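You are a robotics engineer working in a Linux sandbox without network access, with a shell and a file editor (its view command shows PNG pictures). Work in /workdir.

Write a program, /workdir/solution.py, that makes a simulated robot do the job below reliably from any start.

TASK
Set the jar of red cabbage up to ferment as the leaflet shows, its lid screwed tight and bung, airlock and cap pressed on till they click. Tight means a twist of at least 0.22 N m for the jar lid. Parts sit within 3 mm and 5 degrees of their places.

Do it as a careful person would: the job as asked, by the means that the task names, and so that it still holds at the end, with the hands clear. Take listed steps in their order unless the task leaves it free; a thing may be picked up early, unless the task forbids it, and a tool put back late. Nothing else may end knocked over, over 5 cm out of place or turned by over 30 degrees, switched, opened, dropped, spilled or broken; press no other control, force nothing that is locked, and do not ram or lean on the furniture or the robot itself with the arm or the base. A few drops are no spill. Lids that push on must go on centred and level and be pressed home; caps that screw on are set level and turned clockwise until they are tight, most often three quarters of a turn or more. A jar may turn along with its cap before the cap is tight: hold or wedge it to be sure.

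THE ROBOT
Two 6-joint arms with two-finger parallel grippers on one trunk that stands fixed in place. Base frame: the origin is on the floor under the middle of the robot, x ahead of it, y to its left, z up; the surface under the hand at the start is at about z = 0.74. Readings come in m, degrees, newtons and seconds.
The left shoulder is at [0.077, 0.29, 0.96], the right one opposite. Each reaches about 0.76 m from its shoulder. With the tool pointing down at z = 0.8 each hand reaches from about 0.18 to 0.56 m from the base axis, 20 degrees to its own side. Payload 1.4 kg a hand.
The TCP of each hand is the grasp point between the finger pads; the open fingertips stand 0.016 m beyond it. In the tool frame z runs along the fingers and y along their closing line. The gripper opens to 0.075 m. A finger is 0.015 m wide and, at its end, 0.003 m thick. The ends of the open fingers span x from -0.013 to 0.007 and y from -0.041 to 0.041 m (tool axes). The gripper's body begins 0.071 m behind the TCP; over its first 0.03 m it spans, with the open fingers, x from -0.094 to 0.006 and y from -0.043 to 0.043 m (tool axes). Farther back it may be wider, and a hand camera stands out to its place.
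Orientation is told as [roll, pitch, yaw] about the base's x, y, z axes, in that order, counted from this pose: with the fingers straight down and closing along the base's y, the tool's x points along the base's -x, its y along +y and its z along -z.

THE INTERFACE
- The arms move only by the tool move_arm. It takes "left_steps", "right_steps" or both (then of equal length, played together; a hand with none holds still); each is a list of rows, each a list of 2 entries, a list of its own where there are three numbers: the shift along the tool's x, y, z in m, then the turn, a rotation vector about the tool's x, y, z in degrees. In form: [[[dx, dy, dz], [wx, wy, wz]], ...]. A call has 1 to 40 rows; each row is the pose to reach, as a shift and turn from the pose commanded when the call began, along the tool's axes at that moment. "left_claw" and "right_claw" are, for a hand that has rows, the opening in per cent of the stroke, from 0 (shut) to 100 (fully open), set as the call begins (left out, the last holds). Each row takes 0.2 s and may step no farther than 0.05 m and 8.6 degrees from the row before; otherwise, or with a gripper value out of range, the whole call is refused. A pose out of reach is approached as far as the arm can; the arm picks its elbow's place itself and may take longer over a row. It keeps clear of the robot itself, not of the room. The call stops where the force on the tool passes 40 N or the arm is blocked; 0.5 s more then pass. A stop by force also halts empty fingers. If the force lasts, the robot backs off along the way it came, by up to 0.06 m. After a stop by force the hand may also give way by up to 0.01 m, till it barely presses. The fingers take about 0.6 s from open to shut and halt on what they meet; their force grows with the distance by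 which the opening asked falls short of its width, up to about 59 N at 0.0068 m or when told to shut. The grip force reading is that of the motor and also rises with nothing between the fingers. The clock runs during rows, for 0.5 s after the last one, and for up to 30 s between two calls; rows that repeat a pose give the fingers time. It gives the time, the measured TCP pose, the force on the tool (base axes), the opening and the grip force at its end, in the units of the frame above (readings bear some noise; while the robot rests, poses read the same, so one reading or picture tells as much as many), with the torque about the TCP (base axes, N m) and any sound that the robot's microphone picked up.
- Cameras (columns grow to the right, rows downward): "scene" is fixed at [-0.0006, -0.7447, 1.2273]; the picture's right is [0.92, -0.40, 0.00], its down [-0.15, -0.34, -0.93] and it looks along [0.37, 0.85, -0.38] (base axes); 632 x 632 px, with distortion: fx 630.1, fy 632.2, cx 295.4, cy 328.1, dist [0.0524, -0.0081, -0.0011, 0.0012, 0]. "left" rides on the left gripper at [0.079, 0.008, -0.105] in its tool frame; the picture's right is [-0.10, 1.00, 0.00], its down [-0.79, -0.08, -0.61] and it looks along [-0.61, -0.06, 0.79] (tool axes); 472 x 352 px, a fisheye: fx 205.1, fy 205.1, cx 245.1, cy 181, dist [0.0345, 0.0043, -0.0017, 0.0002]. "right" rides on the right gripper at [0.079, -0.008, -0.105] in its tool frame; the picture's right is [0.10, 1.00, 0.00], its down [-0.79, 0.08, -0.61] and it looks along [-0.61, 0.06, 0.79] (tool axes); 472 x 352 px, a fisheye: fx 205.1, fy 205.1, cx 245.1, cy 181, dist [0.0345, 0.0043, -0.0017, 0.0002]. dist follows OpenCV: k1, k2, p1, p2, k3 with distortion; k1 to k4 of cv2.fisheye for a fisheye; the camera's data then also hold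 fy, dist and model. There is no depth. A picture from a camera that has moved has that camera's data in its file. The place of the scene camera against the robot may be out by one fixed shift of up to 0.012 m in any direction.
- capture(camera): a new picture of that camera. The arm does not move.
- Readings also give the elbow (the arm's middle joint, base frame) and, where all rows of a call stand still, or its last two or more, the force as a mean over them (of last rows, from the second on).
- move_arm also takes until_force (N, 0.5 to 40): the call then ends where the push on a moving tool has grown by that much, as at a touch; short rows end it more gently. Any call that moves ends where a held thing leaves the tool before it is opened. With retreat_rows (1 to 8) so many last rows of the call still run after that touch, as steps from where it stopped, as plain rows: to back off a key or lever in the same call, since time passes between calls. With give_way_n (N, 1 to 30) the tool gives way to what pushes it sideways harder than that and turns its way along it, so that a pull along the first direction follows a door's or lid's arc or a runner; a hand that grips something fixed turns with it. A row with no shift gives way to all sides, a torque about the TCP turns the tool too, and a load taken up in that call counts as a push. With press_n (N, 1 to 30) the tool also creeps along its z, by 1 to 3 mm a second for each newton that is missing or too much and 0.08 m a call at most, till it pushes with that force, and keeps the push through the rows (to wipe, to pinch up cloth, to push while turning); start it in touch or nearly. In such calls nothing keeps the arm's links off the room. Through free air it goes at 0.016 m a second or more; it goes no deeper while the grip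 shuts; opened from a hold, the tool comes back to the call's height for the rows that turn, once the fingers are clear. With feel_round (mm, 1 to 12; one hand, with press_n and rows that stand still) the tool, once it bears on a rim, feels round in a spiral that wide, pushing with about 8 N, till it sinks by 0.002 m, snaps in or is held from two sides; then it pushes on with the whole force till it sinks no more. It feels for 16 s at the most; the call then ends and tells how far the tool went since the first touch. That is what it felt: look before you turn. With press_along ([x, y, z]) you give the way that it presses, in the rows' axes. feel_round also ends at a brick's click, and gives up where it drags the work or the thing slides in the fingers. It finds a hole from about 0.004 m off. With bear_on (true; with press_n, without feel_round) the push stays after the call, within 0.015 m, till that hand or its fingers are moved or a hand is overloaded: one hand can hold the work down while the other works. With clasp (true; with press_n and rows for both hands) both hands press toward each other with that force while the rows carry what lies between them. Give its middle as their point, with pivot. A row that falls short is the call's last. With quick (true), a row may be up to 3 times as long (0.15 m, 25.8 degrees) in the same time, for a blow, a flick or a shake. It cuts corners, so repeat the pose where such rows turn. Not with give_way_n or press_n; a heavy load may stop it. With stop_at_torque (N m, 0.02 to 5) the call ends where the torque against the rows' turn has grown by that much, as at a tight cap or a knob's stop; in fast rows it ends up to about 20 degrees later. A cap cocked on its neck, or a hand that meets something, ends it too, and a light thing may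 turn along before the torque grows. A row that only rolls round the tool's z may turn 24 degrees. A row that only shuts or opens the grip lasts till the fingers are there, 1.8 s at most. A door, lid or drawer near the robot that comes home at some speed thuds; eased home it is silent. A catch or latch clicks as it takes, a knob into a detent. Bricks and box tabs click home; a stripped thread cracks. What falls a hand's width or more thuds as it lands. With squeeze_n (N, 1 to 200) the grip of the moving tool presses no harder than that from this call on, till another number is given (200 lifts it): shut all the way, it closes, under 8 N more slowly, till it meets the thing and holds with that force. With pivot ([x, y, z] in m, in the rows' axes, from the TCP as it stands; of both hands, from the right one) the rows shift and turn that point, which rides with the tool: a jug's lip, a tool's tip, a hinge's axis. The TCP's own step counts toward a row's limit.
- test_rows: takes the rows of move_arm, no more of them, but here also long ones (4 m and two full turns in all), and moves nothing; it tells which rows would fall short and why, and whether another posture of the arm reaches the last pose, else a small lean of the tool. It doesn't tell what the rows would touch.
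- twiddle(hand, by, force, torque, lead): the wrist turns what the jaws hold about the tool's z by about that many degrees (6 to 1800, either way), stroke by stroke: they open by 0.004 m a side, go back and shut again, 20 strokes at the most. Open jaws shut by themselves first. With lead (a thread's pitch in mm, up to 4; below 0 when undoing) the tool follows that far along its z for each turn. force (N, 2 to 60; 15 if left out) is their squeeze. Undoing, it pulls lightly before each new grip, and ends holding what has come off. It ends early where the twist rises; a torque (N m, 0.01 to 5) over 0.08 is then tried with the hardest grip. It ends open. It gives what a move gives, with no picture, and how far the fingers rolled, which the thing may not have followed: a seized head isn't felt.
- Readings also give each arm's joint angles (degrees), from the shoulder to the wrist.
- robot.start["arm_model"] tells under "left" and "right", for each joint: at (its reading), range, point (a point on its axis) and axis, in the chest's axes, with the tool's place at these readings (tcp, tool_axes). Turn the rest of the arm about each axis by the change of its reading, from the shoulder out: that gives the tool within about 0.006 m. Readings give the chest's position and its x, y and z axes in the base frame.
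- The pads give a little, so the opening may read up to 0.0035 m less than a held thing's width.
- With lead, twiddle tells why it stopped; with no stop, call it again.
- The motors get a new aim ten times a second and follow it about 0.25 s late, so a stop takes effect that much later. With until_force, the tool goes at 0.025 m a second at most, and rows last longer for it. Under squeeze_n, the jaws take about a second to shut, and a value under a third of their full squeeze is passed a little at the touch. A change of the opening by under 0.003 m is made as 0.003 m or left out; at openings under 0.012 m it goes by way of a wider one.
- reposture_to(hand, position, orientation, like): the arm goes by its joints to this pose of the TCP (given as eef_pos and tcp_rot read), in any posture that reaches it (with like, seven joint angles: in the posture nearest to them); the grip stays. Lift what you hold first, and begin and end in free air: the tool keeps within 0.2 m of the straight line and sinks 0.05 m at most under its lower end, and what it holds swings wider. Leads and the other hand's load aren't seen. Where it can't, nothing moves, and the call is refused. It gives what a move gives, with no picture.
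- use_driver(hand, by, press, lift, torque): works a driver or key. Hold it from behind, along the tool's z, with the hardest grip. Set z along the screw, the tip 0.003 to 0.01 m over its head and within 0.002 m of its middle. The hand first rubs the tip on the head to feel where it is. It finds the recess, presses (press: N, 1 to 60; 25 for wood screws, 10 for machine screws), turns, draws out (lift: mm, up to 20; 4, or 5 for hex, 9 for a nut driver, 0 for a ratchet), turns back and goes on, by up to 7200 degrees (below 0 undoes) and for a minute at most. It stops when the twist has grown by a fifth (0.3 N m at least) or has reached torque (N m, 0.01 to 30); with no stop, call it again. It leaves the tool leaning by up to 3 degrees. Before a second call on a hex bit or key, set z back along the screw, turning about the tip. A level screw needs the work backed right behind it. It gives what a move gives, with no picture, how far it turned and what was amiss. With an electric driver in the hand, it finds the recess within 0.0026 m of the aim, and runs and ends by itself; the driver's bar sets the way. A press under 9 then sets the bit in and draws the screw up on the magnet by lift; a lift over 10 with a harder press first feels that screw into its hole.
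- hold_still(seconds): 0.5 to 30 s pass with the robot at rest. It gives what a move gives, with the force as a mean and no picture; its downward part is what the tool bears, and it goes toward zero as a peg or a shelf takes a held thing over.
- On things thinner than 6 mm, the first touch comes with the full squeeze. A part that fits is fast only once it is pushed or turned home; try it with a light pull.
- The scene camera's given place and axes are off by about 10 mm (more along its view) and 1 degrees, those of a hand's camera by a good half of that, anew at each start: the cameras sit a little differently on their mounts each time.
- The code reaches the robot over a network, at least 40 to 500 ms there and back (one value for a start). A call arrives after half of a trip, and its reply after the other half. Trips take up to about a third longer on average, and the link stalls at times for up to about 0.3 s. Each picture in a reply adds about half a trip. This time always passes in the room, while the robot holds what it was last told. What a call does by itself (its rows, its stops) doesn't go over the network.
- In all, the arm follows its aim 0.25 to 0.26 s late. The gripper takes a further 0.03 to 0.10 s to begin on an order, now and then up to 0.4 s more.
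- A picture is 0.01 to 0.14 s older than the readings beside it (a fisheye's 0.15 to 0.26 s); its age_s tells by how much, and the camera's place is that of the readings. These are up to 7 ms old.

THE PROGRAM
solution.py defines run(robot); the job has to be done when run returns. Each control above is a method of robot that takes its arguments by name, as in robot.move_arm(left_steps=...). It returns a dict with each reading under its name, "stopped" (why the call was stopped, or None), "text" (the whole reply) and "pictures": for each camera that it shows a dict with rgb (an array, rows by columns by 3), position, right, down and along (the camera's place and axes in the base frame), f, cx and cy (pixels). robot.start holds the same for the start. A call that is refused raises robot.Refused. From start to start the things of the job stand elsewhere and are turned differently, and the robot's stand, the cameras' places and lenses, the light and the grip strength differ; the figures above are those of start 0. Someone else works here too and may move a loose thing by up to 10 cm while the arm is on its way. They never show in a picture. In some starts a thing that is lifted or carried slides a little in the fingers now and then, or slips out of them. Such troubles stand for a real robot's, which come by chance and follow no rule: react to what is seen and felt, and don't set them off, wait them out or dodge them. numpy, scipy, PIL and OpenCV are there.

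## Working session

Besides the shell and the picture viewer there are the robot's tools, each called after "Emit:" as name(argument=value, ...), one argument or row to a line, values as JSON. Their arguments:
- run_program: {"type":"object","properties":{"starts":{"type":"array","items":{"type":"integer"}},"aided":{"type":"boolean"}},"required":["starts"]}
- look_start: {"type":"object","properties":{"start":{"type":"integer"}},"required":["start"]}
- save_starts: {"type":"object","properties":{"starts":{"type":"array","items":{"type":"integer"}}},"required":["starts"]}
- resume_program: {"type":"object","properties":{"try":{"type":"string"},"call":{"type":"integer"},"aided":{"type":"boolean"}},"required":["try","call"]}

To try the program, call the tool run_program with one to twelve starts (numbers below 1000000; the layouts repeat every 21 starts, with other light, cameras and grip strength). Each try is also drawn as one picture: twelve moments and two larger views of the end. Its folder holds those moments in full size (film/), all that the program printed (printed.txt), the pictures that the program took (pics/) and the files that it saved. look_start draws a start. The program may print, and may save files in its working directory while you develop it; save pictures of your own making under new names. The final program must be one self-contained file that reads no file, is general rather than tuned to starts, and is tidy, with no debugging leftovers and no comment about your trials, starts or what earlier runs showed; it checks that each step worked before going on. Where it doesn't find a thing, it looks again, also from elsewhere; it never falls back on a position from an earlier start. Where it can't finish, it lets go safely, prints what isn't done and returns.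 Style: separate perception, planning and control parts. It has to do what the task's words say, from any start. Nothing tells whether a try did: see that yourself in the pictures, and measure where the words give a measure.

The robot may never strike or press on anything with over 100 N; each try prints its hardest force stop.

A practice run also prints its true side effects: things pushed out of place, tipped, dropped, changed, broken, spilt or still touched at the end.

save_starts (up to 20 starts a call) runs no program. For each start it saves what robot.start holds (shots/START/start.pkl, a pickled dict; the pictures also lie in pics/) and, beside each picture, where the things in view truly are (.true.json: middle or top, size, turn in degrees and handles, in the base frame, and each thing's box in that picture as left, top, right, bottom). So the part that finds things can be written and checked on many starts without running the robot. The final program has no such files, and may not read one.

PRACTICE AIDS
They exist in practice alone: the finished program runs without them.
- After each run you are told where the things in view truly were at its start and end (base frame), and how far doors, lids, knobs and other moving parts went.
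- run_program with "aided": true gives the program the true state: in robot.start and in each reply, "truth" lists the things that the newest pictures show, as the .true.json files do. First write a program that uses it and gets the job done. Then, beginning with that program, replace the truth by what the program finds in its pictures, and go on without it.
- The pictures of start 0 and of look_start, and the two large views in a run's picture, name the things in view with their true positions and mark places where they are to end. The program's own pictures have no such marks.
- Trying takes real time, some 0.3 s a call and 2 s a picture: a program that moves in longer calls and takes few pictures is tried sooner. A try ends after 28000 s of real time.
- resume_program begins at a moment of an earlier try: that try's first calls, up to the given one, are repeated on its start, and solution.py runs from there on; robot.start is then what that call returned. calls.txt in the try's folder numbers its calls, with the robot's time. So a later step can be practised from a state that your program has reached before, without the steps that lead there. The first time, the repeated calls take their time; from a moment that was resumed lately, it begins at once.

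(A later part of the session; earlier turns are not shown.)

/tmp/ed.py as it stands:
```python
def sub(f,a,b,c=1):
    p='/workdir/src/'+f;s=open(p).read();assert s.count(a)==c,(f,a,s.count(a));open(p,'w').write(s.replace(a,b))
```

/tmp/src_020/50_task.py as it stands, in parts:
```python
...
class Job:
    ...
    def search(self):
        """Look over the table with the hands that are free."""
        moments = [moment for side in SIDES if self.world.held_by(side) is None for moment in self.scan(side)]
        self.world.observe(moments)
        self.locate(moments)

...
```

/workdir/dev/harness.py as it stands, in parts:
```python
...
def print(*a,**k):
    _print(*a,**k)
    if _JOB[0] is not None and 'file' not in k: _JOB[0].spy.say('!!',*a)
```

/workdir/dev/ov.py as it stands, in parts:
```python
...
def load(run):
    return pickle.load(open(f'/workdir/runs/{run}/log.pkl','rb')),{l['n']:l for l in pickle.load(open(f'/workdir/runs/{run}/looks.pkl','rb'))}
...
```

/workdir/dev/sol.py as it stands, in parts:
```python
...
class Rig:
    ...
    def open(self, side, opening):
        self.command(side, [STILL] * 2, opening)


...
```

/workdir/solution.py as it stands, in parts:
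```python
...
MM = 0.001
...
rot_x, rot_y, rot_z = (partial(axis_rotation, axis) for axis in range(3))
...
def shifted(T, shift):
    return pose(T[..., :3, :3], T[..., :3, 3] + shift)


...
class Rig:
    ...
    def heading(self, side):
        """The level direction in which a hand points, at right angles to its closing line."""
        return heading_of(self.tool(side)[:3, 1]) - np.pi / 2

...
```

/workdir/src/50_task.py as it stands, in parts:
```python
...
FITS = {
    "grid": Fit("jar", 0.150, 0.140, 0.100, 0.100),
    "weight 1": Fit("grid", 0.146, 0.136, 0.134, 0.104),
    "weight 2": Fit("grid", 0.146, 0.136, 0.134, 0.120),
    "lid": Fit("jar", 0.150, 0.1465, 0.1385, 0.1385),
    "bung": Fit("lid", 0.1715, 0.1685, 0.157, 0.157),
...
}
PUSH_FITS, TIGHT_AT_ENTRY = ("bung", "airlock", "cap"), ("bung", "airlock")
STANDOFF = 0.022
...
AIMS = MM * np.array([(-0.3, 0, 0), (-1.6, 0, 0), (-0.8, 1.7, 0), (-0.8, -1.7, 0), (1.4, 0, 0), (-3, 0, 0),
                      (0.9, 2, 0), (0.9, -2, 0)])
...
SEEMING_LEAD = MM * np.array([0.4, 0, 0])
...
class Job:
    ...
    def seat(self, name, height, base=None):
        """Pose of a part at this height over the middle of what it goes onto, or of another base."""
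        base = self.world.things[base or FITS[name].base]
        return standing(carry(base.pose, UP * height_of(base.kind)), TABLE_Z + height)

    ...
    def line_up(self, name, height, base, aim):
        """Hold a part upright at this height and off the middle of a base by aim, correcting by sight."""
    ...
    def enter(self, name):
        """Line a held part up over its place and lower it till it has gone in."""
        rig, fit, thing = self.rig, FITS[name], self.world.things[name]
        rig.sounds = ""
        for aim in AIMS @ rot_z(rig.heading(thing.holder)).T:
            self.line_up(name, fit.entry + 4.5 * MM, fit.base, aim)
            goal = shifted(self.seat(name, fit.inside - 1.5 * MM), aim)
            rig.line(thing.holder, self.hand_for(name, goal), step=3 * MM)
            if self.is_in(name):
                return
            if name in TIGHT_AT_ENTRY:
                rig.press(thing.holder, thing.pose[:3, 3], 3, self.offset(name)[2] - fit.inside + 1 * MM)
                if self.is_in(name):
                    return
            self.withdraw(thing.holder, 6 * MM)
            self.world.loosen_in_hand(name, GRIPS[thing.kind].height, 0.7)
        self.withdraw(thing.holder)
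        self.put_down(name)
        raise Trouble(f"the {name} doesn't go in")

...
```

```bash
cd /workdir && cat > dev/t_line.py <<'E'
import sys,pickle,numpy as np,re,glob
np.set_printoptions(precision=1,suppress=True,linewidth=200,sign=' ')
for d in sorted(sum((glob.glob(f'/workdir/runs/{p}*') for p in sys.argv[1:]),[])):
  log=pickle.load(open(f'{d}/end.pkl','rb'))
  cp={int(m[2]):m[1] for m in re.finditer(r'== checkpoint (\w+) (\d+)',open(d+'/trace.txt').read())}
  print(d);last=None
  for i,(n,kw,r) in enumerate(log):
    T=r.get('truth',[]);J=[x for x in T if x['name']=='pickling jar']
    if J:
        out={'jar':tuple(np.round(np.array(J[0]['centre'][:2])*1000)),'turn':J[0].get('turn')}
        for x in T:
            o=(np.array(x['centre'])-J[0]['centre'])*1000
            if np.hypot(*o[:2])<8 and x['name'] in('pressing grid','pickle weight'): out['g' if 'grid' in x['name'] else 'w1' if o[2]<45 else 'w2']=tuple(int(v) for v in np.round(o))
        s=' '.join(f'{k}{tuple(int(a) for a in v) if isinstance(v,tuple) else v}' for k,v in out.items())
        if s!=last: print('  ',i,s)
        last=s
    if i in cp: print('==',cp[i])
E
python3 dev/t_line.py 045_start1424 | sed -n '/== weight1/,$p' | head -80; python3 - <<'E'
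import pickle
log=pickle.load(open('/workdir/runs/045_start1424/end.pkl','rb'))
for n,kw,r in log[::-1]:
    if r.get('truth'):
        for x in r['truth']: print(x)
        break
E
```

```text
== weight1
   157 jar(460, 193) turnNone g(-1, 0, 48) w1(-2, 0, 37) w2(0, -1, 99)
   158 jar(460, 193) turnNone g(-1, 0, 48) w1(-2, 0, 37) w2(0, -1, 98)
   161 jar(460, 193) turnNone g(-1, 0, 48) w1(-2, 0, 37) w2(-2, 2, 83)
   162 jar(460, 193) turnNone g(-1, 0, 48) w1(-2, 0, 37) w2(-2, 2, 81)
   164 jar(460, 193) turnNone g(-1, 0, 48) w1(-2, 0, 37) w2(-1, 2, 82)
   166 jar(460, 193) turnNone g(-1, 0, 48) w1(-2, 0, 37) w2(0, 2, 82)
   169 jar(460, 193) turnNone g(-1, 0, 48) w1(-2, 0, 37) w2(0, 1, 81)
   170 jar(460, 193) turnNone g(-1, 0, 48) w1(-2, 0, 37) w2(0, 1, 82)
   172 jar(460, 193) turnNone g(-1, 0, 48) w1(-2, 0, 37) w2(-1, 1, 81)
   173 jar(460, 193) turnNone g(-1, 0, 48) w1(-2, 0, 37) w2(-2, 1, 81)
   175 jar(460, 193) turnNone g(-1, 0, 48) w1(-2, 0, 37) w2(-1, 0, 82)
   178 jar(460, 193) turnNone g(-1, 0, 48) w1(-2, 0, 37) w2(-1, 0, 67)
   181 jar(460, 193) turnNone g(-1, 0, 48) w1(-2, 0, 37) w2(0, 0, 54)
   182 jar(460, 193) turnNone g(-1, 0, 48) w1(-2, 0, 37) w2(0, 0, 53)
   183 jar(460, 193) turnNone g(-1, 0, 48) w1(-2, 0, 37) w2(0, 0, 54)
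   184 jar(460, 193) turnNone g(-1, 0, 48) w1(-2, 0, 37) w2(0, 0, 53)
   188 jar(460, 193) turnNone g(0, 0, 48) w1(-1, 0, 37) w2(1, 0, 53)
== weight2
   228 jar(459, 192) turnNone g(-2, 1, 48) w1(-3, 1, 37) w2(-3, 1, 53)
   230 jar(459, 192) turnNone g(-2, 1, 48) w1(-3, 1, 37) w2(-3, 0, 53)
   248 jar(458, 192) turnNone g(-2, 1, 48) w1(-3, 1, 37) w2(-3, 1, 53)
   266 jar(458, 192) turnNone g(-3, 0, 48) w1(-3, 1, 37) w2(-3, 0, 53)
   267 jar(458, 192) turnNone g(-3, 0, 48) w1(-3, 1, 37) w2(-3, 1, 53)
   268 jar(458, 192) turnNone g(-2, 0, 48) w1(-3, 1, 37) w2(-3, 1, 53)
   269 jar(458, 191) turnNone g(-3, 1, 48) w1(-3, 2, 37) w2(-3, 1, 53)
   270 jar(458, 192) turnNone g(-2, 0, 48) w1(-3, 1, 37) w2(-3, 1, 53)
   286 jar(458, 192) turnNone g(-3, 0, 48) w1(-3, 1, 37) w2(-3, 1, 53)
   287 jar(458, 192) turnNone g(-2, 0, 48) w1(-3, 1, 37) w2(-3, 1, 53)
   326 jar(458, 192) turnNone g(-2, 1, 48) w1(-3, 1, 37) w2(-3, 1, 53)
   360 jar(458, 191) turnNone g(-2, 1, 48) w1(-3, 2, 37) w2(-3, 2, 53)
== lid
== bung
   492 jar(458, 191) turnNone g(-2, 1, 48) w1(-3, 2, 37) w2(-3, 1, 53)
   493 jar(458, 191) turnNone g(-2, 1, 48) w1(-3, 2, 37) w2(-3, 2, 53)
== airlock
== float
== cap
{'name': 'pickling jar', 'centre': [0.458, 0.191, 0.815], 'size': [0.113, 0.113, 0.15], 'yaw': 130.0, 'tilt': 0, 'foot_top_z': [0.74, 0.89]}
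{'name': 'pressing grid', 'centre': [0.456, 0.192, 0.863], 'size': [0.08, 0.08, 0.046], 'yaw': -79.0, 'tilt': 0, 'foot_top_z': [0.84, 0.886]}
{'name': 'pickle weight', 'centre': [0.455, 0.193, 0.852], 'size': [0.054, 0.054, 0.016], 'yaw': 154.0, 'tilt': 0, 'foot_top_z': [0.844, 0.86]}
{'name': 'pickle weight', 'centre': [0.455, 0.193, 0.868], 'size': [0.054, 0.054, 0.016], 'yaw': -178.0, 'tilt': 0, 'foot_top_z': [0.86, 0.876]}
{'name': 'airlock float', 'centre': [0.458, 0.191, 0.956], 'size': [0.022, 0.022, 0.036], 'yaw': -7.0, 'tilt': 0, 'foot_top_z': [0.938, 0.974]}
{'name': 'jar lid', 'centre': [0.458, 0.191, 0.895], 'size': [0.104, 0.104, 0.033], 'yaw': 60.0, 'tilt': 0, 'foot_top_z': [0.878, 0.911]}
{'name': 'rubber bung', 'centre': [0.458, 0.191, 0.912], 'size': [0.028, 0.028, 0.03], 'yaw': -174.0, 'tilt': 0, 'foot_top_z': [0.897, 0.927]}
{'name': 'airlock', 'centre': [0.458, 0.191, 0.945], 'size': [0.034, 0.034, 0.08], 'yaw': -130.0, 'tilt': 0, 'foot_top_z': [0.905, 0.985]}
{'name': 'airlock cap', 'centre': [0.458, 0.191, 0.98], 'size': [0.042, 0.042, 0.016], 'yaw': -3.0, 'tilt': 0, 'foot_top_z': [0.972, 0.988]}
{'name': 'cactus', 'centre': [0.354, -0.609, 0.82], 'size': [0.09, 0.088, 0.161], 'yaw': 179.0, 'tilt': 0, 'foot_top_z': [0.74, 0.901]}
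```

```bash
cd /workdir && cat dev/t_kick.py; ls runs | cut -d_ -f1 | sort | uniq -c | tail -20; python3 dev/offw.py 039 040 041 043 044 045 2>&1 | cut -c1-14,92-200
```

```text
import sys,glob,re,numpy as np,pickle
rows=[]
for f in sorted(sum((glob.glob(f'/workdir/runs/{p}*/trace.txt') for p in sys.argv[1:]),[])):
    T=open(f).read()
    if '-- enter float' not in T or '===== cap' not in T: continue
    seg=T.split('-- enter float')[-1].split('===== cap')[0]
    h=re.findall(r'held float true\[(.*?)\] tilt(\d+) est\[(.*?)\] tilt([\d.]+).*inhand \[(.*?)\]',seg);c=re.findall(r'check float true\[(.*?)\] tilt(\d+) est\[(.*?)\]',seg)
    o=re.findall(r"#(\d+) t\d+ move (.) n2 .*_claw.*F\[(.*?)\].* w([\d.]+)",seg)
    if not(h and c and o): continue
    A=lambda s:np.array(s.split(),float)
    n=int(o[-1][0]);side={'l':'left','r':'right'}[o[-1][1]]
    log=pickle.load(open(f.replace('trace.txt','log.pkl'),'rb'));rot=log[n][2][side+'_tcp_rot']
    held=A(h[-1][0]);land=A(c[0][0]);k=land[:2]-held[:2];a=np.radians(rot[2])
    rows.append((np.hypot(*k),np.hypot(*land[:2]),held[2],int(h[-1][1]),float(o[-1][3]),-rot[1],k@[np.cos(a),np.sin(a)],k@[-np.sin(a),np.cos(a)],A(o[-1][2])[2],f.split('/')[-2],side))
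rows.sort(reverse=True)
for r in rows[:22]: print('kick %.1f land %.1f z %.0f tilt %d w %.1f handtilt %.0f fwd %.1f side %.1f Fz %.1f'%r[:9],*r[9:])
a=np.array([r[:9] for r in rows]);print(len(a),'mean',a.mean(0).round(1),'sd',a.std(0).round(1));print(np.corrcoef(a.T)[0].round(2))
print('late',[(r[0].round(1),r[4]) for r in rows if r[4]<27])
print('landed hist',np.histogram(a[:,1],[0,0.5,1.2,1.7,2.1,2.5,2.9,3.3,9])[0])
      2 026
      1 027
      6 028
      1 029
      1 030
      1 031
      1 032
      1 033
     12 034
     12 035
     12 036
      1 037
     12 038
      1 039
      1 040
     12 041
     12 042
      3 043
     12 044
     12 045
041_start364   1 128] g [  0   0] w1 [ -1   0] w2 [  0   1] | end [ -1   0] [ -1   0] [  0   1] 1.0
041_start474  -1 130] g [  0  -1] w1 [  0   0] w2 [  0  -1] | end [  0   0] [  1   0] [  1  -1] 1.4
041_start496   1 136] g [  0   1] w1 [  0   1] w2 [  0   1] | end [  0   1] [  0   1] [  0   1] 1.0
041_start518   0 129] g [  0   0] w1 [  0   1] w2 [  1   0] | end [  1  -1] [  0  -1] [  1  -2] 2.2
041_start540   0 131] g [ -1   0] w1 [ -1   1] w2 [  1   0] | end [  0   1] [  0   1] [  1   0] 1.0
041_start562  -1 134] g [  0   0] w1 [ -1   0] w2 [ -1   0] | end [  0   0] [  0   0] [ -1   0] 1.0
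041_start584   0 136] g [ -1   0] w1 [  0   0] w2 [ -1   0] | end [ -1   0] [ -1   1] [ -2   0] 2.0
041_start606  -1 129] g [ -1   0] w1 [ -1   1] w2 [  0   0] | end [  0   0] [ -1   0] [  1  -1] 1.4
041_start628   0 129] g [  0   0] w1 [  0  -1] w2 [  0   0] | end [  0   0] [  0  -1] [  1   0] 1.0
041_start650   1 128] g [  1   0] w1 [  0   0] w2 [  1   1] | end [  0   0] [ -1   0] [  1   1] 1.4
041_start673  -1 134] g [  0   0] w1 [  1   1] w2 [  1  -1] | end [  0   0] [  0   0] [  0  -1] 1.0
041_start698   0 134] g [  0   1] w1 [  1   0] w2 [  0   0] | end [  0   1] [  0   1] [  0   1] 1.0
043_start808   1 136] g [ -1   0] w1 [ -1   0] w2 [  0   0] | end [  0   0] [ -1   0] [  0   0] 1.0
043_start852   0 129] g [  0   0] w1 [  0  -1] w2 [  0   0] | end [  0   0] [  0  -1] [  0   1] 1.0
043_start918   0 129] g [ -1   0] w1 [ -2   0] w2 [  0   0] | end [  0   0] [ -1   0] [  0   0] 1.0
044_start1006  0 128] g [  1   0] w1 [  1  -1] w2 [  0   0] | end [  0   0] [  1   0] [  0   0] 1.0
044_start1050  0 131] g [  0   1] w1 [  1   1] w2 [ -1   0] | end [  0   1] [  1   1] [  0   0] 1.4
044_start1072  0 130] g [  1   0] w1 [  0  -1] w2 [  1   0] | end [  1  -1] [  2   0] [  2   0] 2.0
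044_start1094  0 133] g [  0   0] w1 [  0   1] w2 [ -1   0] | end [  0   0] [  1   0] [  0  -1] 1.0
044_start1116  0 133] g [  1   0] w1 [  0   1] w2 [  2   0] | end [  1   1] [  0   1] [  1   1] 1.4
044_start1138  0 136] g [  1   1] w1 [  1   1] w2 [  0   0] | end [  0   2] [  0   2] [  0   1] 2.0
044_start1160 -1 132] g [  1   0] w1 [  1   1] w2 [  1  -1] | end [  1   0] [  1   1] [  1   0] 1.4
044_start1182 -1 137] g [ -1  -1] w1 [ -1   0] w2 [  0  -1] | end [  0   0] [  0   1] [  1   0] 1.0
044_start1204  0 130] g [  0   0] w1 [  1   0] w2 [  0   0] | end [  1  -1] [  1   0] [  0   0] 1.4
044_start1336  0 138] g [ -1   0] w1 [ -1   0] w2 [ -1   1] | end [ -1   0] [  0   0] [ -1   1] 1.4
044_start962   1 131] g [  0   1] w1 [ -1   0] w2 [ -1   1] | end [  0   1] [ -1   1] [ -1   1] 1.4
044_start984   0 128] g [ -1   1] w1 [ -1   1] w2 [ -2   0] | end [ -1   0] [ -2   1] [ -2   0] 2.2
045_start1226  0 138] g [ -1  -1] w1 [ -1  -1] w2 [  0  -1] | end [ -1  -1] [ -2  -1] [ -1  -1] 2.2
045_start1248 -1 134] g [  0   0] w1 [  0   0] w2 [ -1   0] | end [  1   0] [  0   0] [  0   0] 1.0
045_start1270  1 129] g [ -1   0] w1 [  0   0] w2 [ -1   0] | end [  0   0] [  0  -1] [ -1   0] 1.0
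045_start1292  0 129] g [  0   0] w1 [  1  -1] w2 [ -1   0] | end [  0   0] [  0   0] [  0   1] 1.0
045_start1314 -1 133] g [  0  -1] w1 [ -1  -1] w2 [  1  -1] | end [ -1  -1] [ -1  -1] [  0  -2] 2.0
045_start1358  0 128] g [  0   1] w1 [  1   2] w2 [ -1   0] | end [  0   1] [  0   2] [  1   1] 2.0
045_start1380  0 130] g [  0   0] w1 [  0  -1] w2 [ -1   0] | end [ -1   0] [ -1   0] [ -1   0] 1.0
045_start1402  1 131] g [  0   0] w1 [  0  -1] w2 [  0   1] | end [  0   1] [  1   0] [  1   1] 1.4
045_start1424  0 128] g [  0   0] w1 [ -1   0] w2 [  1   0] | end [ -2   1] [ -3   2] [ -3   2] 3.6
045_start1446  0 130] g [ -1   0] w1 [  0   0] w2 [  0   0] | end [ -2   0] [ -1   0] [ -2   0] 2.0
045_start1468 -1 129] g [  0   0] w1 [ -1   0] w2 [  0  -1] | end [  0   0] [  0   0] [  1   0] 1.0
045_start1490  0 130] g [  1   1] w1 [  1   1] w2 [  1   0] | end [  1   0] [  1   0] [  1   0] 1.0
39 g 0.72 w1he2 1.37
```

```bash
cd /workdir && cat src/40_control.py
```

```text
# =============================================================================
# Control: moving, gripping and looking
# =============================================================================


class Trouble(Exception):
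    """Something did not go as planned; the step may be tried anew."""


class Unreachable(Trouble):
    """An arm can't get somewhere, and hasn't set out."""

    def __init__(self, side, message):
        super().__init__(message)
        self.side = side


def read_pose(reply, side):
    R = Rotation.from_euler("xyz", reply[side + "_tcp_rot"], degrees=True).as_matrix()
    return pose(R @ FINGERS_DOWN, reply[side + "_eef_pos"])


def as_row(T):
    return [T[:3, 3].tolist(), (rot_vector(T[:3, :3]) / DEG).tolist()]


STILL = as_row(np.eye(4))

# How far each joint gives under a torque (rad per N m): in its motor, which is read, and beyond it.
MOTOR_GIVE = np.array([0.1, 0.1, 0.1, 4.0, 4.0, 5.0]) * DEG
LINK_GIVE = np.array([0.04, 0.05, 0.18, 0.4, 0.8, 0.5]) * DEG

# The arm counts as blocked once its command leads it by 0.1 m. A push that leans a little outward
# bends the wrist less, so that more force is to be had within that lead.
LONGEST_LEAD = 0.093
PRESS_LEAN = 0.12


class Rig:
    """The robot's arms and cameras. The tool poses that it takes and gives are true ones, as estimated."""

    def __init__(self, robot, world):
        self.robot, self.world = robot, world
        self.opening = dict.fromkeys(SIDES, STROKE)
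        self.whites, self.sounds = {side: [] for side in SIDES}, ""
        self._note(robot.start)
        self.aim = dict(self.read)
        self.given_mounts = {side: inverse(self.read[side]) @ View(robot.start["pictures"][side]).given_pose
                             for side in SIDES}

    def _note(self, reply):
        self.reply = reply
        self.sounds += str(reply.get("heard") or "")
        self.read = {side: read_pose(reply, side) for side in SIDES}
        self.q = {side: solve_joints(side, self.read[side]) for side in SIDES}

    def tool(self, side):
        return self.world.tool(side, self.q[side])

    def heading(self, side):
        """The level direction in which a hand points, at right angles to its closing line."""
        return heading_of(self.tool(side)[:3, 1]) - np.pi / 2

    def pose_of(self, name):
        return self.world.pose_of(name, self.q)

    def width(self, side):
        return self.reply[side + "_grip_width"]

    def force(self, side):
        return np.array(self.reply.get(side + "_mean force", self.reply[side + "_force"]))

    def room(self, side, **options):
        return Room(self.world, side, max(self.opening[side], self.width(side)), self.q, **options)

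    def moment_of(self, pictures):
        views = {camera: View(picture) for camera, picture in pictures.items()}
        for camera, view in views.items():
            whites = self.whites[camera]
            if (white := view.table_colour(whites)) is not None:
                whites.append(white)
            view.balance(whites[-1] if whites else TABLE_COLOUR)
        return Moment(dict(self.q), views)

    def capture(self, *cameras):
        return self.moment_of({camera: self.robot.capture(camera=camera)["pictures"][camera] for camera in cameras})

    def command(self, side, rows, opening=None, **options):
        """One call of move_arm."""
        if opening is not None:
            self.opening[side] = opening
            options[side + "_claw"] = float(np.clip(100 * opening / STROKE, 0, 100))
        try:
            self._note(self.robot.move_arm(**{side + "_steps": rows}, **options))
        except self.robot.Refused as refusal:
            raise Trouble(f"a move of the {side} arm was refused: {refusal}") from refusal
        if self.reply["stopped"]:
            self.aim[side] = self.read[side]
            raise Trouble(f"the {side} arm was stopped: {self.reply['stopped']}")

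    def lead(self, side, path, rest=2, opening=None):
        """Command rows of joint readings and rest at the last one, even if a load holds the arm back."""
        tools = forward(side, np.array(list(path) + [path[-1]] * rest))
        for chunk in np.array_split(tools, -(-len(tools) // 40)):
            self.command(side, [as_row(T) for T in inverse(self.aim[side]) @ chunk], opening)
            self.aim[side], opening = chunk[-1], None

    def way_to(self, side, goal):
        return list(joint_line(solve_joints(side, self.aim[side]), goal, 3 * DEG))

    def relax(self, side):
        """Stop pushing on anything."""
        self.lead(side, self.way_to(side, self.q[side]))

    def follow(self, side, path, **options):
        """Run through rows of joint readings in free air. Later moves make up for how the arm trails."""
        self.lead(side, path, **options)
        lag = twist_between(self.aim[side], self.read[side])
        self.aim[side] = nudged(self.aim[side], lag / 2 if length(lag[:3]) < 8 * MM else lag)
        if length(lag[:3]) > 0.03:
            raise Trouble(f"the {side} arm didn't get where it should")

    def line(self, side, goal, step=0.012, **options):
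        """Move the tool straight to a pose."""
        start = self.tool(side)
        twist = twist_between(start, goal)
        count = int(max(length(twist[:3]) / step, length(twist[3:]) / (3 * DEG))) + 1
        poses = np.array([nudged(start, twist * (i + 1) / count) for i in range(count)])
        self.follow(side, self.world.joints_for(side, poses), **options)

    def settle(self, side, goal, tolerance, point=GRASP_POINT):
        """Move to a pose close by, and again while friction leaves a point of the tool off sideways."""
        for _ in range(7):
            self.line(side, goal)
            if length((carry(self.tool(side), point) - carry(goal, point))[:2]) < tolerance:
                break

    def travel(self, side, goal, opening=None):
        """Go to joint readings by a way that is clear of the room."""
        room = self.room(side)
        room.opening = max(room.opening, opening or 0)
        corners = plan_path(room, self.q[side], goal, WIDE_BERTH) or plan_path(room, self.q[side], goal, NARROW_BERTH)
        if corners is None:
            raise Unreachable(side, f"no clear way for the {side} arm")
        path = [self.q[side]]
        for corner in corners:
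            tools = forward(side, joint_line(path[-1], corner, 1 * DEG))
            steps = np.array([twist_between(a, b) for a, b in zip(tools, tools[1:])] + [np.zeros(6)])
            fastest = max(length(steps[:, :3]).max() / 0.035, length(steps[:, 3:]).max() / (7 * DEG), 1 / 6)
            path += list(joint_line(path[-1], corner, 1 * DEG / fastest)) + [corner]
        self.follow(side, path[1:], opening=opening)

    def go(self, side, T, opening=None):
        self.travel(side, self.world.joints_for(side, T), opening)

    def park(self, side):
        if np.abs(self.q[side] - PARKED[side]).max() > 2 * DEG:
            self.travel(side, PARKED[side])

    def loaded_joints(self, side, T, point, force):
        """Joints to command so that a point of the tool at T exerts a force."""
        q = self.world.joints_for(side, T)
        return q + (MOTOR_GIVE + LINK_GIVE) * load_torques(side, q, point, force)

    def press(self, side, point, most, travel):
        """Push a point of the tool down, ever harder, till something snaps home.

        The soft joints are led ahead by what they will give. Ends unloaded; returns the force reached.
        """
        start, idle = self.tool(side), self.force(side)
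        way = PRESS_LEAN * outward(side, start) - UP
        torques = load_torques(side, self.q[side], point, way)
        give = load_torques(side, self.q[side], point, -UP) @ ((MOTOR_GIVE + LINK_GIVE) * torques)
        sunk, force, felt, trim = 0.0, 0.0, np.zeros(3), np.zeros(3)
        while not self.snapped() and felt[2] < most and force < most + 8 and sunk < travel:
            force += min(2.5, (3 * MM if force < 2 else 6 * MM) / max(give, 1e-4))
            goal = self.loaded_joints(side, shifted(start, -sunk * UP), point, force * way + trim)
            if length((forward(side, goal) - self.read[side])[:3, 3]) > LONGEST_LEAD:
                break
            try:
                self.lead(side, self.way_to(side, goal))
            except Trouble:
                break
            felt = self.force(side) - idle
            bent = LINK_GIVE * torques * np.clip(felt[2], 0, force)
            depth = (carry(start, point) - carry(self.world.tool(side, self.q[side] - bent), point))[2]
            force, sunk = max(force - (depth - sunk) / max(give, 5e-4), 0), depth
            aside = felt + felt[2] * way
            if felt[2] > 3 and length(aside) > 1:
                trim = np.clip(trim + 0.4 * (aside - unit(aside)), -6, 6)
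        self.lead(side, self.way_to(side, self.world.joints_for(side, shifted(start, -sunk * UP))))
        return felt[2]

    def snapped(self):
        return "snap" in self.sounds or "click" in self.sounds

    def shut(self, side, squeeze):
        self.command(side, [STILL] * 3, 0.0, squeeze_n=squeeze)
        return self.width(side)

    def open(self, side, opening):
        self.command(side, [STILL] * 2, opening)
```

```bash
cd /workdir && cat > dev/t_lidin.py <<'E'
import sys,pickle,numpy as np,re,glob,os
np.set_printoptions(precision=1,suppress=True,linewidth=200,sign=' ')
for d in sorted(sum((glob.glob(f'/workdir/runs/{p}_*') for p in sys.argv[1:]),[])):
  if not os.path.exists(d+'/end.pkl'): continue
  log=pickle.load(open(f'{d}/end.pkl','rb'))
  T=open(d+'/trace.txt').read()
  if '-- enter lid' not in T or '-- screw_lid' not in T: continue
  seg=T.split('-- enter lid')[-1].split('-- screw_lid')[0].split('\n')
  def state(n):
    out={}
    for _,kw,r in log[max(0,n-200):n+1]:
        Tr=r.get('truth',[]);J=[x for x in Tr if x['name']=='pickling jar']
        if J:
            out['jar']=np.array(J[0]['centre'][:2])*1000
            for x in Tr:
                o=(np.array(x['centre'])-J[0]['centre'])*1000
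                if np.hypot(*o[:2])<8 and x['name'] in('pressing grid','pickle weight'): out['g' if 'grid' in x['name'] else 'w1' if o[2]<45 else 'w2']=np.array(x['centre'][:2])*1000
    return out
  prev=None;txt=[]
  for i,l in enumerate(seg):
    m=re.match(r'#(\d+) t\d+ move (.) n(\d+) d\[(.*?)\].*F\[(.*?)\]',l)
    if 'held lid' in l: prev=re.search(r'true\[(.*?)\] tilt(\d+) est\[(.*?)\]',l)
    if m and int(m[3])==5 and prev:
        n=int(m[1]);a,b=state(n-1),state(n+2)
        nxt=[re.search(r'true\[(.*?)\] tilt(\d+) est\[(.*?)\]',x) for x in seg[i:] if 'held lid' in x][0]
        txt.append(f"from[{prev[1]}] to[{nxt[1]}]t{nxt[2]} estz {nxt[3].split()[2]} F[{m[5]}] "+' '.join(f"{k}{np.round(b[k]-a[k]).astype(int)}" for k in a if k in b and np.abs(b[k]-a[k]).max()>0.5))
  print(d[14:].ljust(14),('\n'+' '*15).join(txt))
E
python3 dev/t_lidin.py 041 043 044 045
```

```text
041_start364   
041_start474   from[  0.   0. 167.] to[  0.   0. 163.]t0 estz 164.8 F[ 1.3 -0.5  5.7] 
041_start496   
041_start518   from[  0.  -1. 168.] to[  0.   0. 163.]t0 estz 164.1 F[-0.7  0.4  5. ] g[ 0 -1] w2[ 0 -1] w1[-1 -1]
041_start540   
041_start562   from[ -1.   0. 169.] to[  0.   0. 163.]t0 estz 164.1 F[-2.8  1.1  3.9] g[-1  0] w2[-1  0]
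041_start584   
041_start606   from[ -2.   1. 168.] to[  0.   0. 163.]t0 estz 164.7 F[ 0.3 -0.3  2.8] jar[ 0  1] w1[-1  0]
041_start628   
041_start650   from[  1.   0. 170.] to[  0.   0. 163.]t0 estz 163.1 F[ 0.7 -1.5  1.5] 
041_start673   
041_start698   from[ -1.   1. 168.] to[  0.   0. 163.]t0 estz 164.2 F[ 1.  -0.9  4.6] w2[ 0  1] w1[ 0  1]
043_start808   
043_start852   from[ -1.  -1. 168.] to[  0.   0. 163.]t0 estz 164. F[ 0.8 -0.6  5.2] g[-1  0] w2[-1  0]
043_start918   from[  0.   1. 169.] to[  0.   0. 163.]t0 estz 164.2 F[ 1.8 -1.3  2.9] 
044_start1006  
044_start1050  
044_start1072  
044_start1094  
044_start1116  
044_start1138  from[  0.   1. 168.] to[  0.   0. 164.]t1 estz 165.7 F[-0.2  0.4  1.7] w1[-1  1]
044_start1160  
044_start1182  
044_start1204  from[  0.  -1. 169.] to[  0.   0. 163.]t0 estz 163.7 F[ 1.4 -0.3  3.2] g[ 0 -1] w2[-1 -1] w1[-1 -1]
044_start1336  
044_start962   from[ -1.   0. 168.] to[  0.   0. 163.]t0 estz 163.9 F[-1.2 -0.6  2.9] w1[ 0  1]
044_start984   
045_start1226  
045_start1248  from[  0.   0. 168.] to[  0.   0. 163.]t0 estz 164.6 F[-2.2  0.3  2.5] 
045_start1270  from[ -1.   1. 168.] to[  0.   0. 163.]t0 estz 164.8 F[-2.9  2.2  3.2] w1[ 0 -1]
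045_start1292  
045_start1314  
045_start1358  from[ -1.   0. 168.] to[  0.   0. 163.]t0 estz 164.2 F[-0.3  0.1  5. ] 
045_start1380  
045_start1402  from[  0.  -1. 169.] to[  0.   0. 163.]t0 estz 163.9 F[ 0.2 -0.7  5. ] jar[ 0 -1]
045_start1424  from[ -1.   0. 169.] to[  1.   0. 164.]t1 estz 165.7 F[-5.4  0.6  7.2] jar[-1 -1] g[-3  0] w2[-5 -1] w1[-3  0]
               from[ -2.   0. 168.] to[  0.   0. 163.]t0 estz 164.7 F[-2.4  1.1  5. ] jar[-1  0] g[-1  0] w2[-1  1] w1[-1  0]
045_start1446  
045_start1468  from[ -1.   1. 168.] to[  0.   0. 164.]t2 estz 165.2 F[ 1.9 -0.7  3.9] jar[-1  0] g[-1  0] w1[-1  0]
045_start1490  from[  0.   1. 168.] to[  0.   0. 163.]t0 estz 163.8 F[ 0.3 -0.9  3.9] 
```

```bash
cd /workdir && sed -i 's/if m and int(m\[3\])==5 and prev:/if m and 4<=int(m[3])<=6 and prev and float(prev[1].split()[2])<172 and float(m[4].split()[2])>2:/' dev/t_lidin.py && python3 dev/t_lidin.py 035 036 041 043 044 045 | cut -c1-170
```

```text
035_start64    from[  0.  -1. 171.] to[  0.   0. 163.]t0 estz 163.3 F[-1.9  0.8  3.3] w2[ 0 -1]
035_start65    from[ -1.  -2. 169.] to[  2.  -3. 167.]t0 estz 165.7 F[ 1.4 -1.2  2.7] 
035_start67    from[ -1.   0. 167.] to[  0.  -1. 164.]t2 estz 165.2 F[-3.7  1.9  2.7] jar[ 1  0] w1[ 0 -1]
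               from[ -2.   1. 170.] to[  0.   0. 163.]t0 estz 164.2 F[ 1.3 -0.4 -1.4] jar[-1  0] g[ 0  1] w2[-1  2] w1[-1  2]
035_start68    from[  0.  -1. 169.] to[  1.  -1. 164.]t2 estz 164.4 F[-0.1  0.4  4. ] g[ 1  0] w1[ 0 -1]
035_start69    
035_start73    from[  0.   0. 170.] to[  0.   0. 163.]t0 estz 164.4 F[ 0.2 -0.5  4. ] 
035_start75    from[  0.  -1. 170.] to[  0.   0. 164.]t1 estz 164.7 F[ 0.2 -0.2  0.1] 
035_start76    
035_start78    from[  0.  -1. 170.] to[  0.   0. 163.]t0 estz 163.9 F[ 1.3 -0.9  5.9] w1[-1  0]
035_start80    from[  0.  -1. 170.] to[  0.   0. 163.]t0 estz 163.9 F[-3.1  0.6  4.6] 
035_start82    from[ -1.   0. 170.] to[  0.   0. 163.]t0 estz 164. F[ 1.2 -0.6  5.5] 
036_start101   from[ -1.   0. 169.] to[  0.   0. 163.]t0 estz 164. F[-0.6 -0.3  3.2] g[-1  1] w2[-1  0]
036_start104   from[  0.   1. 169.] to[  0.   0. 163.]t0 estz 164.2 F[-1.4 -2.5  4. ] jar[ 0  2] g[-1  3] w2[-1  2] w1[-1  3]
036_start84    from[ -1.   0. 169.] to[  0.   0. 163.]t0 estz 164. F[-0.1  0.3  1.9] 
036_start85    from[ -1.   1. 171.] to[  0.   0. 163.]t0 estz 164.2 F[-0.8  1.   3.1] 
036_start86    from[ -1.   0. 171.] to[  0.   0. 163.]t0 estz 164.6 F[-0.4 -0.2  3.9] w2[ 0  1]
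036_start87    from[  0.   0. 169.] to[  0.   0. 164.]t1 estz 165.2 F[-0.3  0.2  2.6] 
               from[ -1.   0. 169.] to[  1.   0. 164.]t2 estz 166. F[-0.2  0.3  2.2] g[-1  0] w2[ 0  1] w1[-2  1]
               from[  0.   2. 169.] to[  0.   0. 163.]t0 estz 164.2 F[-3.5  1.4  4. ] jar[ 1  2] g[ 1  2] w2[ 2  3] w1[ 1  2]
036_start89    from[  0.   0. 171.] to[  0.   0. 163.]t0 estz 164.5 F[0.5 0.1 1.9] g[-1  1] w2[-2  1]
036_start90    from[ -2.   0. 169.] to[  0.   0. 163.]t0 estz 164.2 F[ 0.3 -1.7  0. ] jar[-1  0] g[-1  0] w2[ 0 -1] w1[-1  0]
036_start94    from[ -1.   1. 167.] to[  0.   0. 163.]t0 estz 164.9 F[ 1.8 -1.3  1.9] 
036_start96    from[ -1.   0. 169.] to[  0.   0. 163.]t0 estz 164.2 F[-1.1  0.4  5. ] w2[ 1  1] w1[ 0  1]
036_start97    from[  0.   1. 170.] to[  0.   0. 163.]t0 estz 164.2 F[-3.6  2.9  5.2] jar[-1  1] g[-1  1] w2[-1  2] w1[-1  1]
036_start99    from[ -1.   0. 168.] to[  0.   0. 163.]t0 estz 164.6 F[ 0.3 -0.5  6.5] 
041_start364   from[ -1.   0. 170.] to[  0.   0. 163.]t0 estz 163.3 F[ 1.7 -0.  -0.6] 
041_start474   from[  0.   0. 167.] to[  0.   0. 163.]t0 estz 164.8 F[ 1.3 -0.5  5.7] 
041_start496   from[  0.   0. 170.] to[  0.   0. 163.]t0 estz 163.9 F[-2.8  2.5  6.3] jar[ 0  1] g[ 0  1]
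041_start518   from[  0.  -1. 168.] to[  0.   0. 163.]t0 estz 164.1 F[-0.7  0.4  5. ] g[ 0 -1] w2[ 0 -1] w1[-1 -1]
041_start540   from[ -1.   0. 170.] to[  0.   0. 163.]t0 estz 163.9 F[ 1.1 -0.7  6.8] g[ 1  0] w2[-1  0] w1[ 0 -1]
041_start562   from[ -1.   0. 169.] to[  0.   0. 163.]t0 estz 164.1 F[-2.8  1.1  3.9] g[-1  0] w2[-1  0]
041_start584   from[ -1.   1. 169.] to[  0.   0. 163.]t0 estz 164.5 F[-1.2  0.8  3.4] jar[ 0  1] g[-1  1] w2[-1  1] w1[-2  2]
041_start606   from[ -2.   1. 168.] to[  0.   0. 163.]t0 estz 164.7 F[ 0.3 -0.3  2.8] jar[ 0  1] w1[-1  0]
041_start628   from[ -1.  -1. 170.] to[  0.   0. 163.]t0 estz 164.3 F[ 1.9 -1.5  4.7] jar[-1  0] g[-1  0] w1[-1  0]
041_start650   from[  1.   0. 170.] to[  0.   0. 163.]t0 estz 163.1 F[ 0.7 -1.5  1.5] 
041_start673   from[  0.   0. 170.] to[  0.   0. 163.]t0 estz 164.4 F[-2.7  1.6  6.4] w2[-1  0] w1[-1  0]
041_start698   from[ -1.   1. 168.] to[  0.   0. 163.]t0 estz 164.2 F[ 1.  -0.9  4.6] w2[ 0  1] w1[ 0  1]
043_start808   from[ -1.   1. 169.] to[  0.   0. 164.]t1 estz 165.4 F[ 0.9 -0.6  3. ] w1[-1  0]
               from[ -2.   1. 169.] to[  0.   0. 163.]t0 estz 164.6 F[-0.9  0.3  5.2] jar[ 0  1] g[ 0  1] w2[-1  1] w1[ 0  1]
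043_start852   from[ -1.  -1. 168.] to[  0.   0. 163.]t0 estz 164. F[ 0.8 -0.6  5.2] g[-1  0] w2[-1  0]
043_start918   from[  0.   1. 169.] to[  0.   0. 163.]t0 estz 164.2 F[ 1.8 -1.3  2.9] 
044_start1006  from[  0.   0. 169.] to[  0.   0. 163.]t0 estz 164.6 F[ 1.8 -0.3  3.7] g[-1  0]
044_start1050  from[ -1.   0. 170.] to[  0.   0. 163.]t0 estz 163.8 F[ 0.5 -0.7  6.8] jar[-1  0] g[-1  0] w2[-1  0] w1[-2  0]
044_start1072  from[  0.   1. 170.] to[  0.   0. 164.]t1 estz 164.7 F[-1.   1.   4.2] g[-1  0] w2[-1  0] w1[-1  0]
044_start1094  from[ -1.   0. 170.] to[  0.   0. 163.]t0 estz 164.4 F[-1.3  0.7  6.3] 
044_start1116  from[  0.   0. 169.] to[  0.   0. 163.]t0 estz 165. F[-0.8  0.2  5.5] g[-1  0] w2[-1  0] w1[-1  0]
044_start1138  from[  0.   1. 168.] to[  0.   0. 164.]t1 estz 165.7 F[-0.2  0.4  1.7] w1[-1  1]
               from[ -1.   2. 170.] to[  0.   0. 163.]t0 estz 164.9 F[-2.3  0.8  3.5] g[-1  1] w2[ 0  1]
044_start1160  from[  0.   0. 170.] to[  0.   0. 163.]t0 estz 164.1 F[ 0.8 -0.1  4.9] 
044_start1182  from[ -2.   0. 170.] to[  0.   0. 163.]t0 estz 164.3 F[-0.4 -0.3 -1. ] jar[-1  0] g[-1  1] w1[-1  1] w2[-1  1]
044_start1204  from[  0.  -1. 169.] to[  0.   0. 163.]t0 estz 163.7 F[ 1.4 -0.3  3.2] g[ 0 -1] w2[-1 -1] w1[-1 -1]
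044_start1336  from[ -1.   1. 169.] to[  0.   0. 163.]t0 estz 164.2 F[-2.6  2.1  3.7] jar[ 0  1] g[ 0  1]
044_start962   from[ -1.   0. 168.] to[  0.   0. 163.]t0 estz 163.9 F[-1.2 -0.6  2.9] w1[ 0  1]
044_start984   from[ -2.   0. 169.] to[  0.   0. 163.]t0 estz 164.5 F[ 0.7 -0.5  6.8] g[ 0 -1] w1[-1  0]
045_start1226  from[  0.   1. 169.] to[  0.   0. 163.]t0 estz 164.7 F[-0.8  1.6  4. ] 
045_start1248  from[  0.   0. 168.] to[  0.   0. 163.]t0 estz 164.6 F[-2.2  0.3  2.5] 
045_start1270  from[ -1.   1. 168.] to[  0.   0. 163.]t0 estz 164.8 F[-2.9  2.2  3.2] w1[ 0 -1]
045_start1292  from[  0.   0. 169.] to[  0.   0. 163.]t0 estz 164.1 F[ 1.2 -0.3  3.6] w1[-1  1]
045_start1314  from[ -1.  -1. 169.] to[  0.   0. 163.]t0 estz 164.6 F[ 0.6 -0.4  5.7] w2[ 0 -1]
045_start1358  from[ -1.   0. 168.] to[  0.   0. 163.]t0 estz 164.2 F[-0.3  0.1  5. ] 
045_start1380  from[ -1.   1. 170.] to[  0.   0. 163.]t0 estz 163.9 F[-0.2 -0.1  5.8] g[-1  1] w2[-1  1] w1[-1  2]
045_start1402  from[  0.  -1. 169.] to[  0.   0. 163.]t0 estz 163.9 F[ 0.2 -0.7  5. ] jar[ 0 -1]
045_start1424  from[ -1.   0. 169.] to[  1.   0. 164.]t1 estz 165.7 F[-5.4  0.6  7.2] jar[-1 -1] g[-3  0] w2[-5 -1] w1[-3  0]
               from[ -2.   0. 168.] to[  0.   0. 163.]t0 estz 164.7 F[-2.4  1.1  5. ] jar[-1  0] g[-1  0] w2[-1  1] w1[-1  0]
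045_start1446  from[ -2.  -1. 170.] to[  0.   0. 163.]t0 estz 164.6 F[-1.3  1.   0.3] jar[-1  0] g[-1 -1] w2[-3 -1] w1[-2 -1]
045_start1468  from[ -1.   1. 168.] to[  0.   0. 164.]t2 estz 165.2 F[ 1.9 -0.7  3.9] jar[-1  0] g[-1  0] w1[-1  0]
               from[ -1.   1. 170.] to[  0.   0. 163.]t0 estz 164.2 F[ 2.3 -0.4  6.8] w2[-1  1] w1[ 0  1]
045_start1490  from[  0.   1. 168.] to[  0.   0. 163.]t0 estz 163.8 F[ 0.3 -0.9  3.9] 
```

```bash
cd /workdir && cp -r src /tmp/src_045 && python3 - <<'E'
import sys
sys.path.insert(0,'/tmp')
from ed import sub
sub('50_task.py','''        """Line a held part up over its place and lower it till it has gone in."""
        rig, fit, thing = self.rig, FITS[name], self.world.things[name]
        rig.sounds = ""
        for aim in AIMS @ rot_z(rig.heading(thing.holder)).T:
            self.line_up(name, fit.entry + 4.5 * MM, fit.base, aim)
            goal = shifted(self.seat(name, fit.inside - 1.5 * MM), aim)
''','''        """Line a held part up over its place and lower it till it has gone in.

        The lid is set down dead centre and lightly, as a jolt of the jar would shift the weights.
        """
        rig, fit, thing = self.rig, FITS[name], self.world.things[name]
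        aims, beyond = (AIMS - AIMS[0] + SEEMING_LEAD, 0.3 * MM) if name == "lid" else (AIMS, 1.5 * MM)
        rig.sounds = ""
        for aim in aims @ rot_z(rig.heading(thing.holder)).T:
            self.line_up(name, fit.entry + 4.5 * MM, fit.base, aim)
            goal = shifted(self.seat(name, fit.inside - beyond), aim)
''')
sub('50_task.py','''PUSH_FITS, TIGHT_AT_ENTRY = ("bung", "airlock", "cap"), ("bung", "airlock")''','''PUSH_FITS, TIGHT_AT_ENTRY = ("bung", "airlock", "cap"), ("lid", "bung", "airlock")''')
E
python3 dev/build.py dev dev/full.py && grep -n "TIGHT_AT_ENTRY" solution.py; sed -n 1,80p dev/full.py
```

```text
1733:PUSH_FITS, TIGHT_AT_ENTRY = ("bung", "airlock", "cap"), ("lid", "bung", "airlock")
2077:            if name in TIGHT_AT_ENTRY:
def steps(job):
    job.survey();job.spy.say('lost',job.lost);checkpoint(job,'survey')
    for name in PARTS:
        job.spy.say('=====',name)
        job.complete(name);job.spy.say('=====',compare(job,name));checkpoint(job,name.replace(' ',''))
    job.finish()
def run(robot): guarded(fresh(robot),steps)
```

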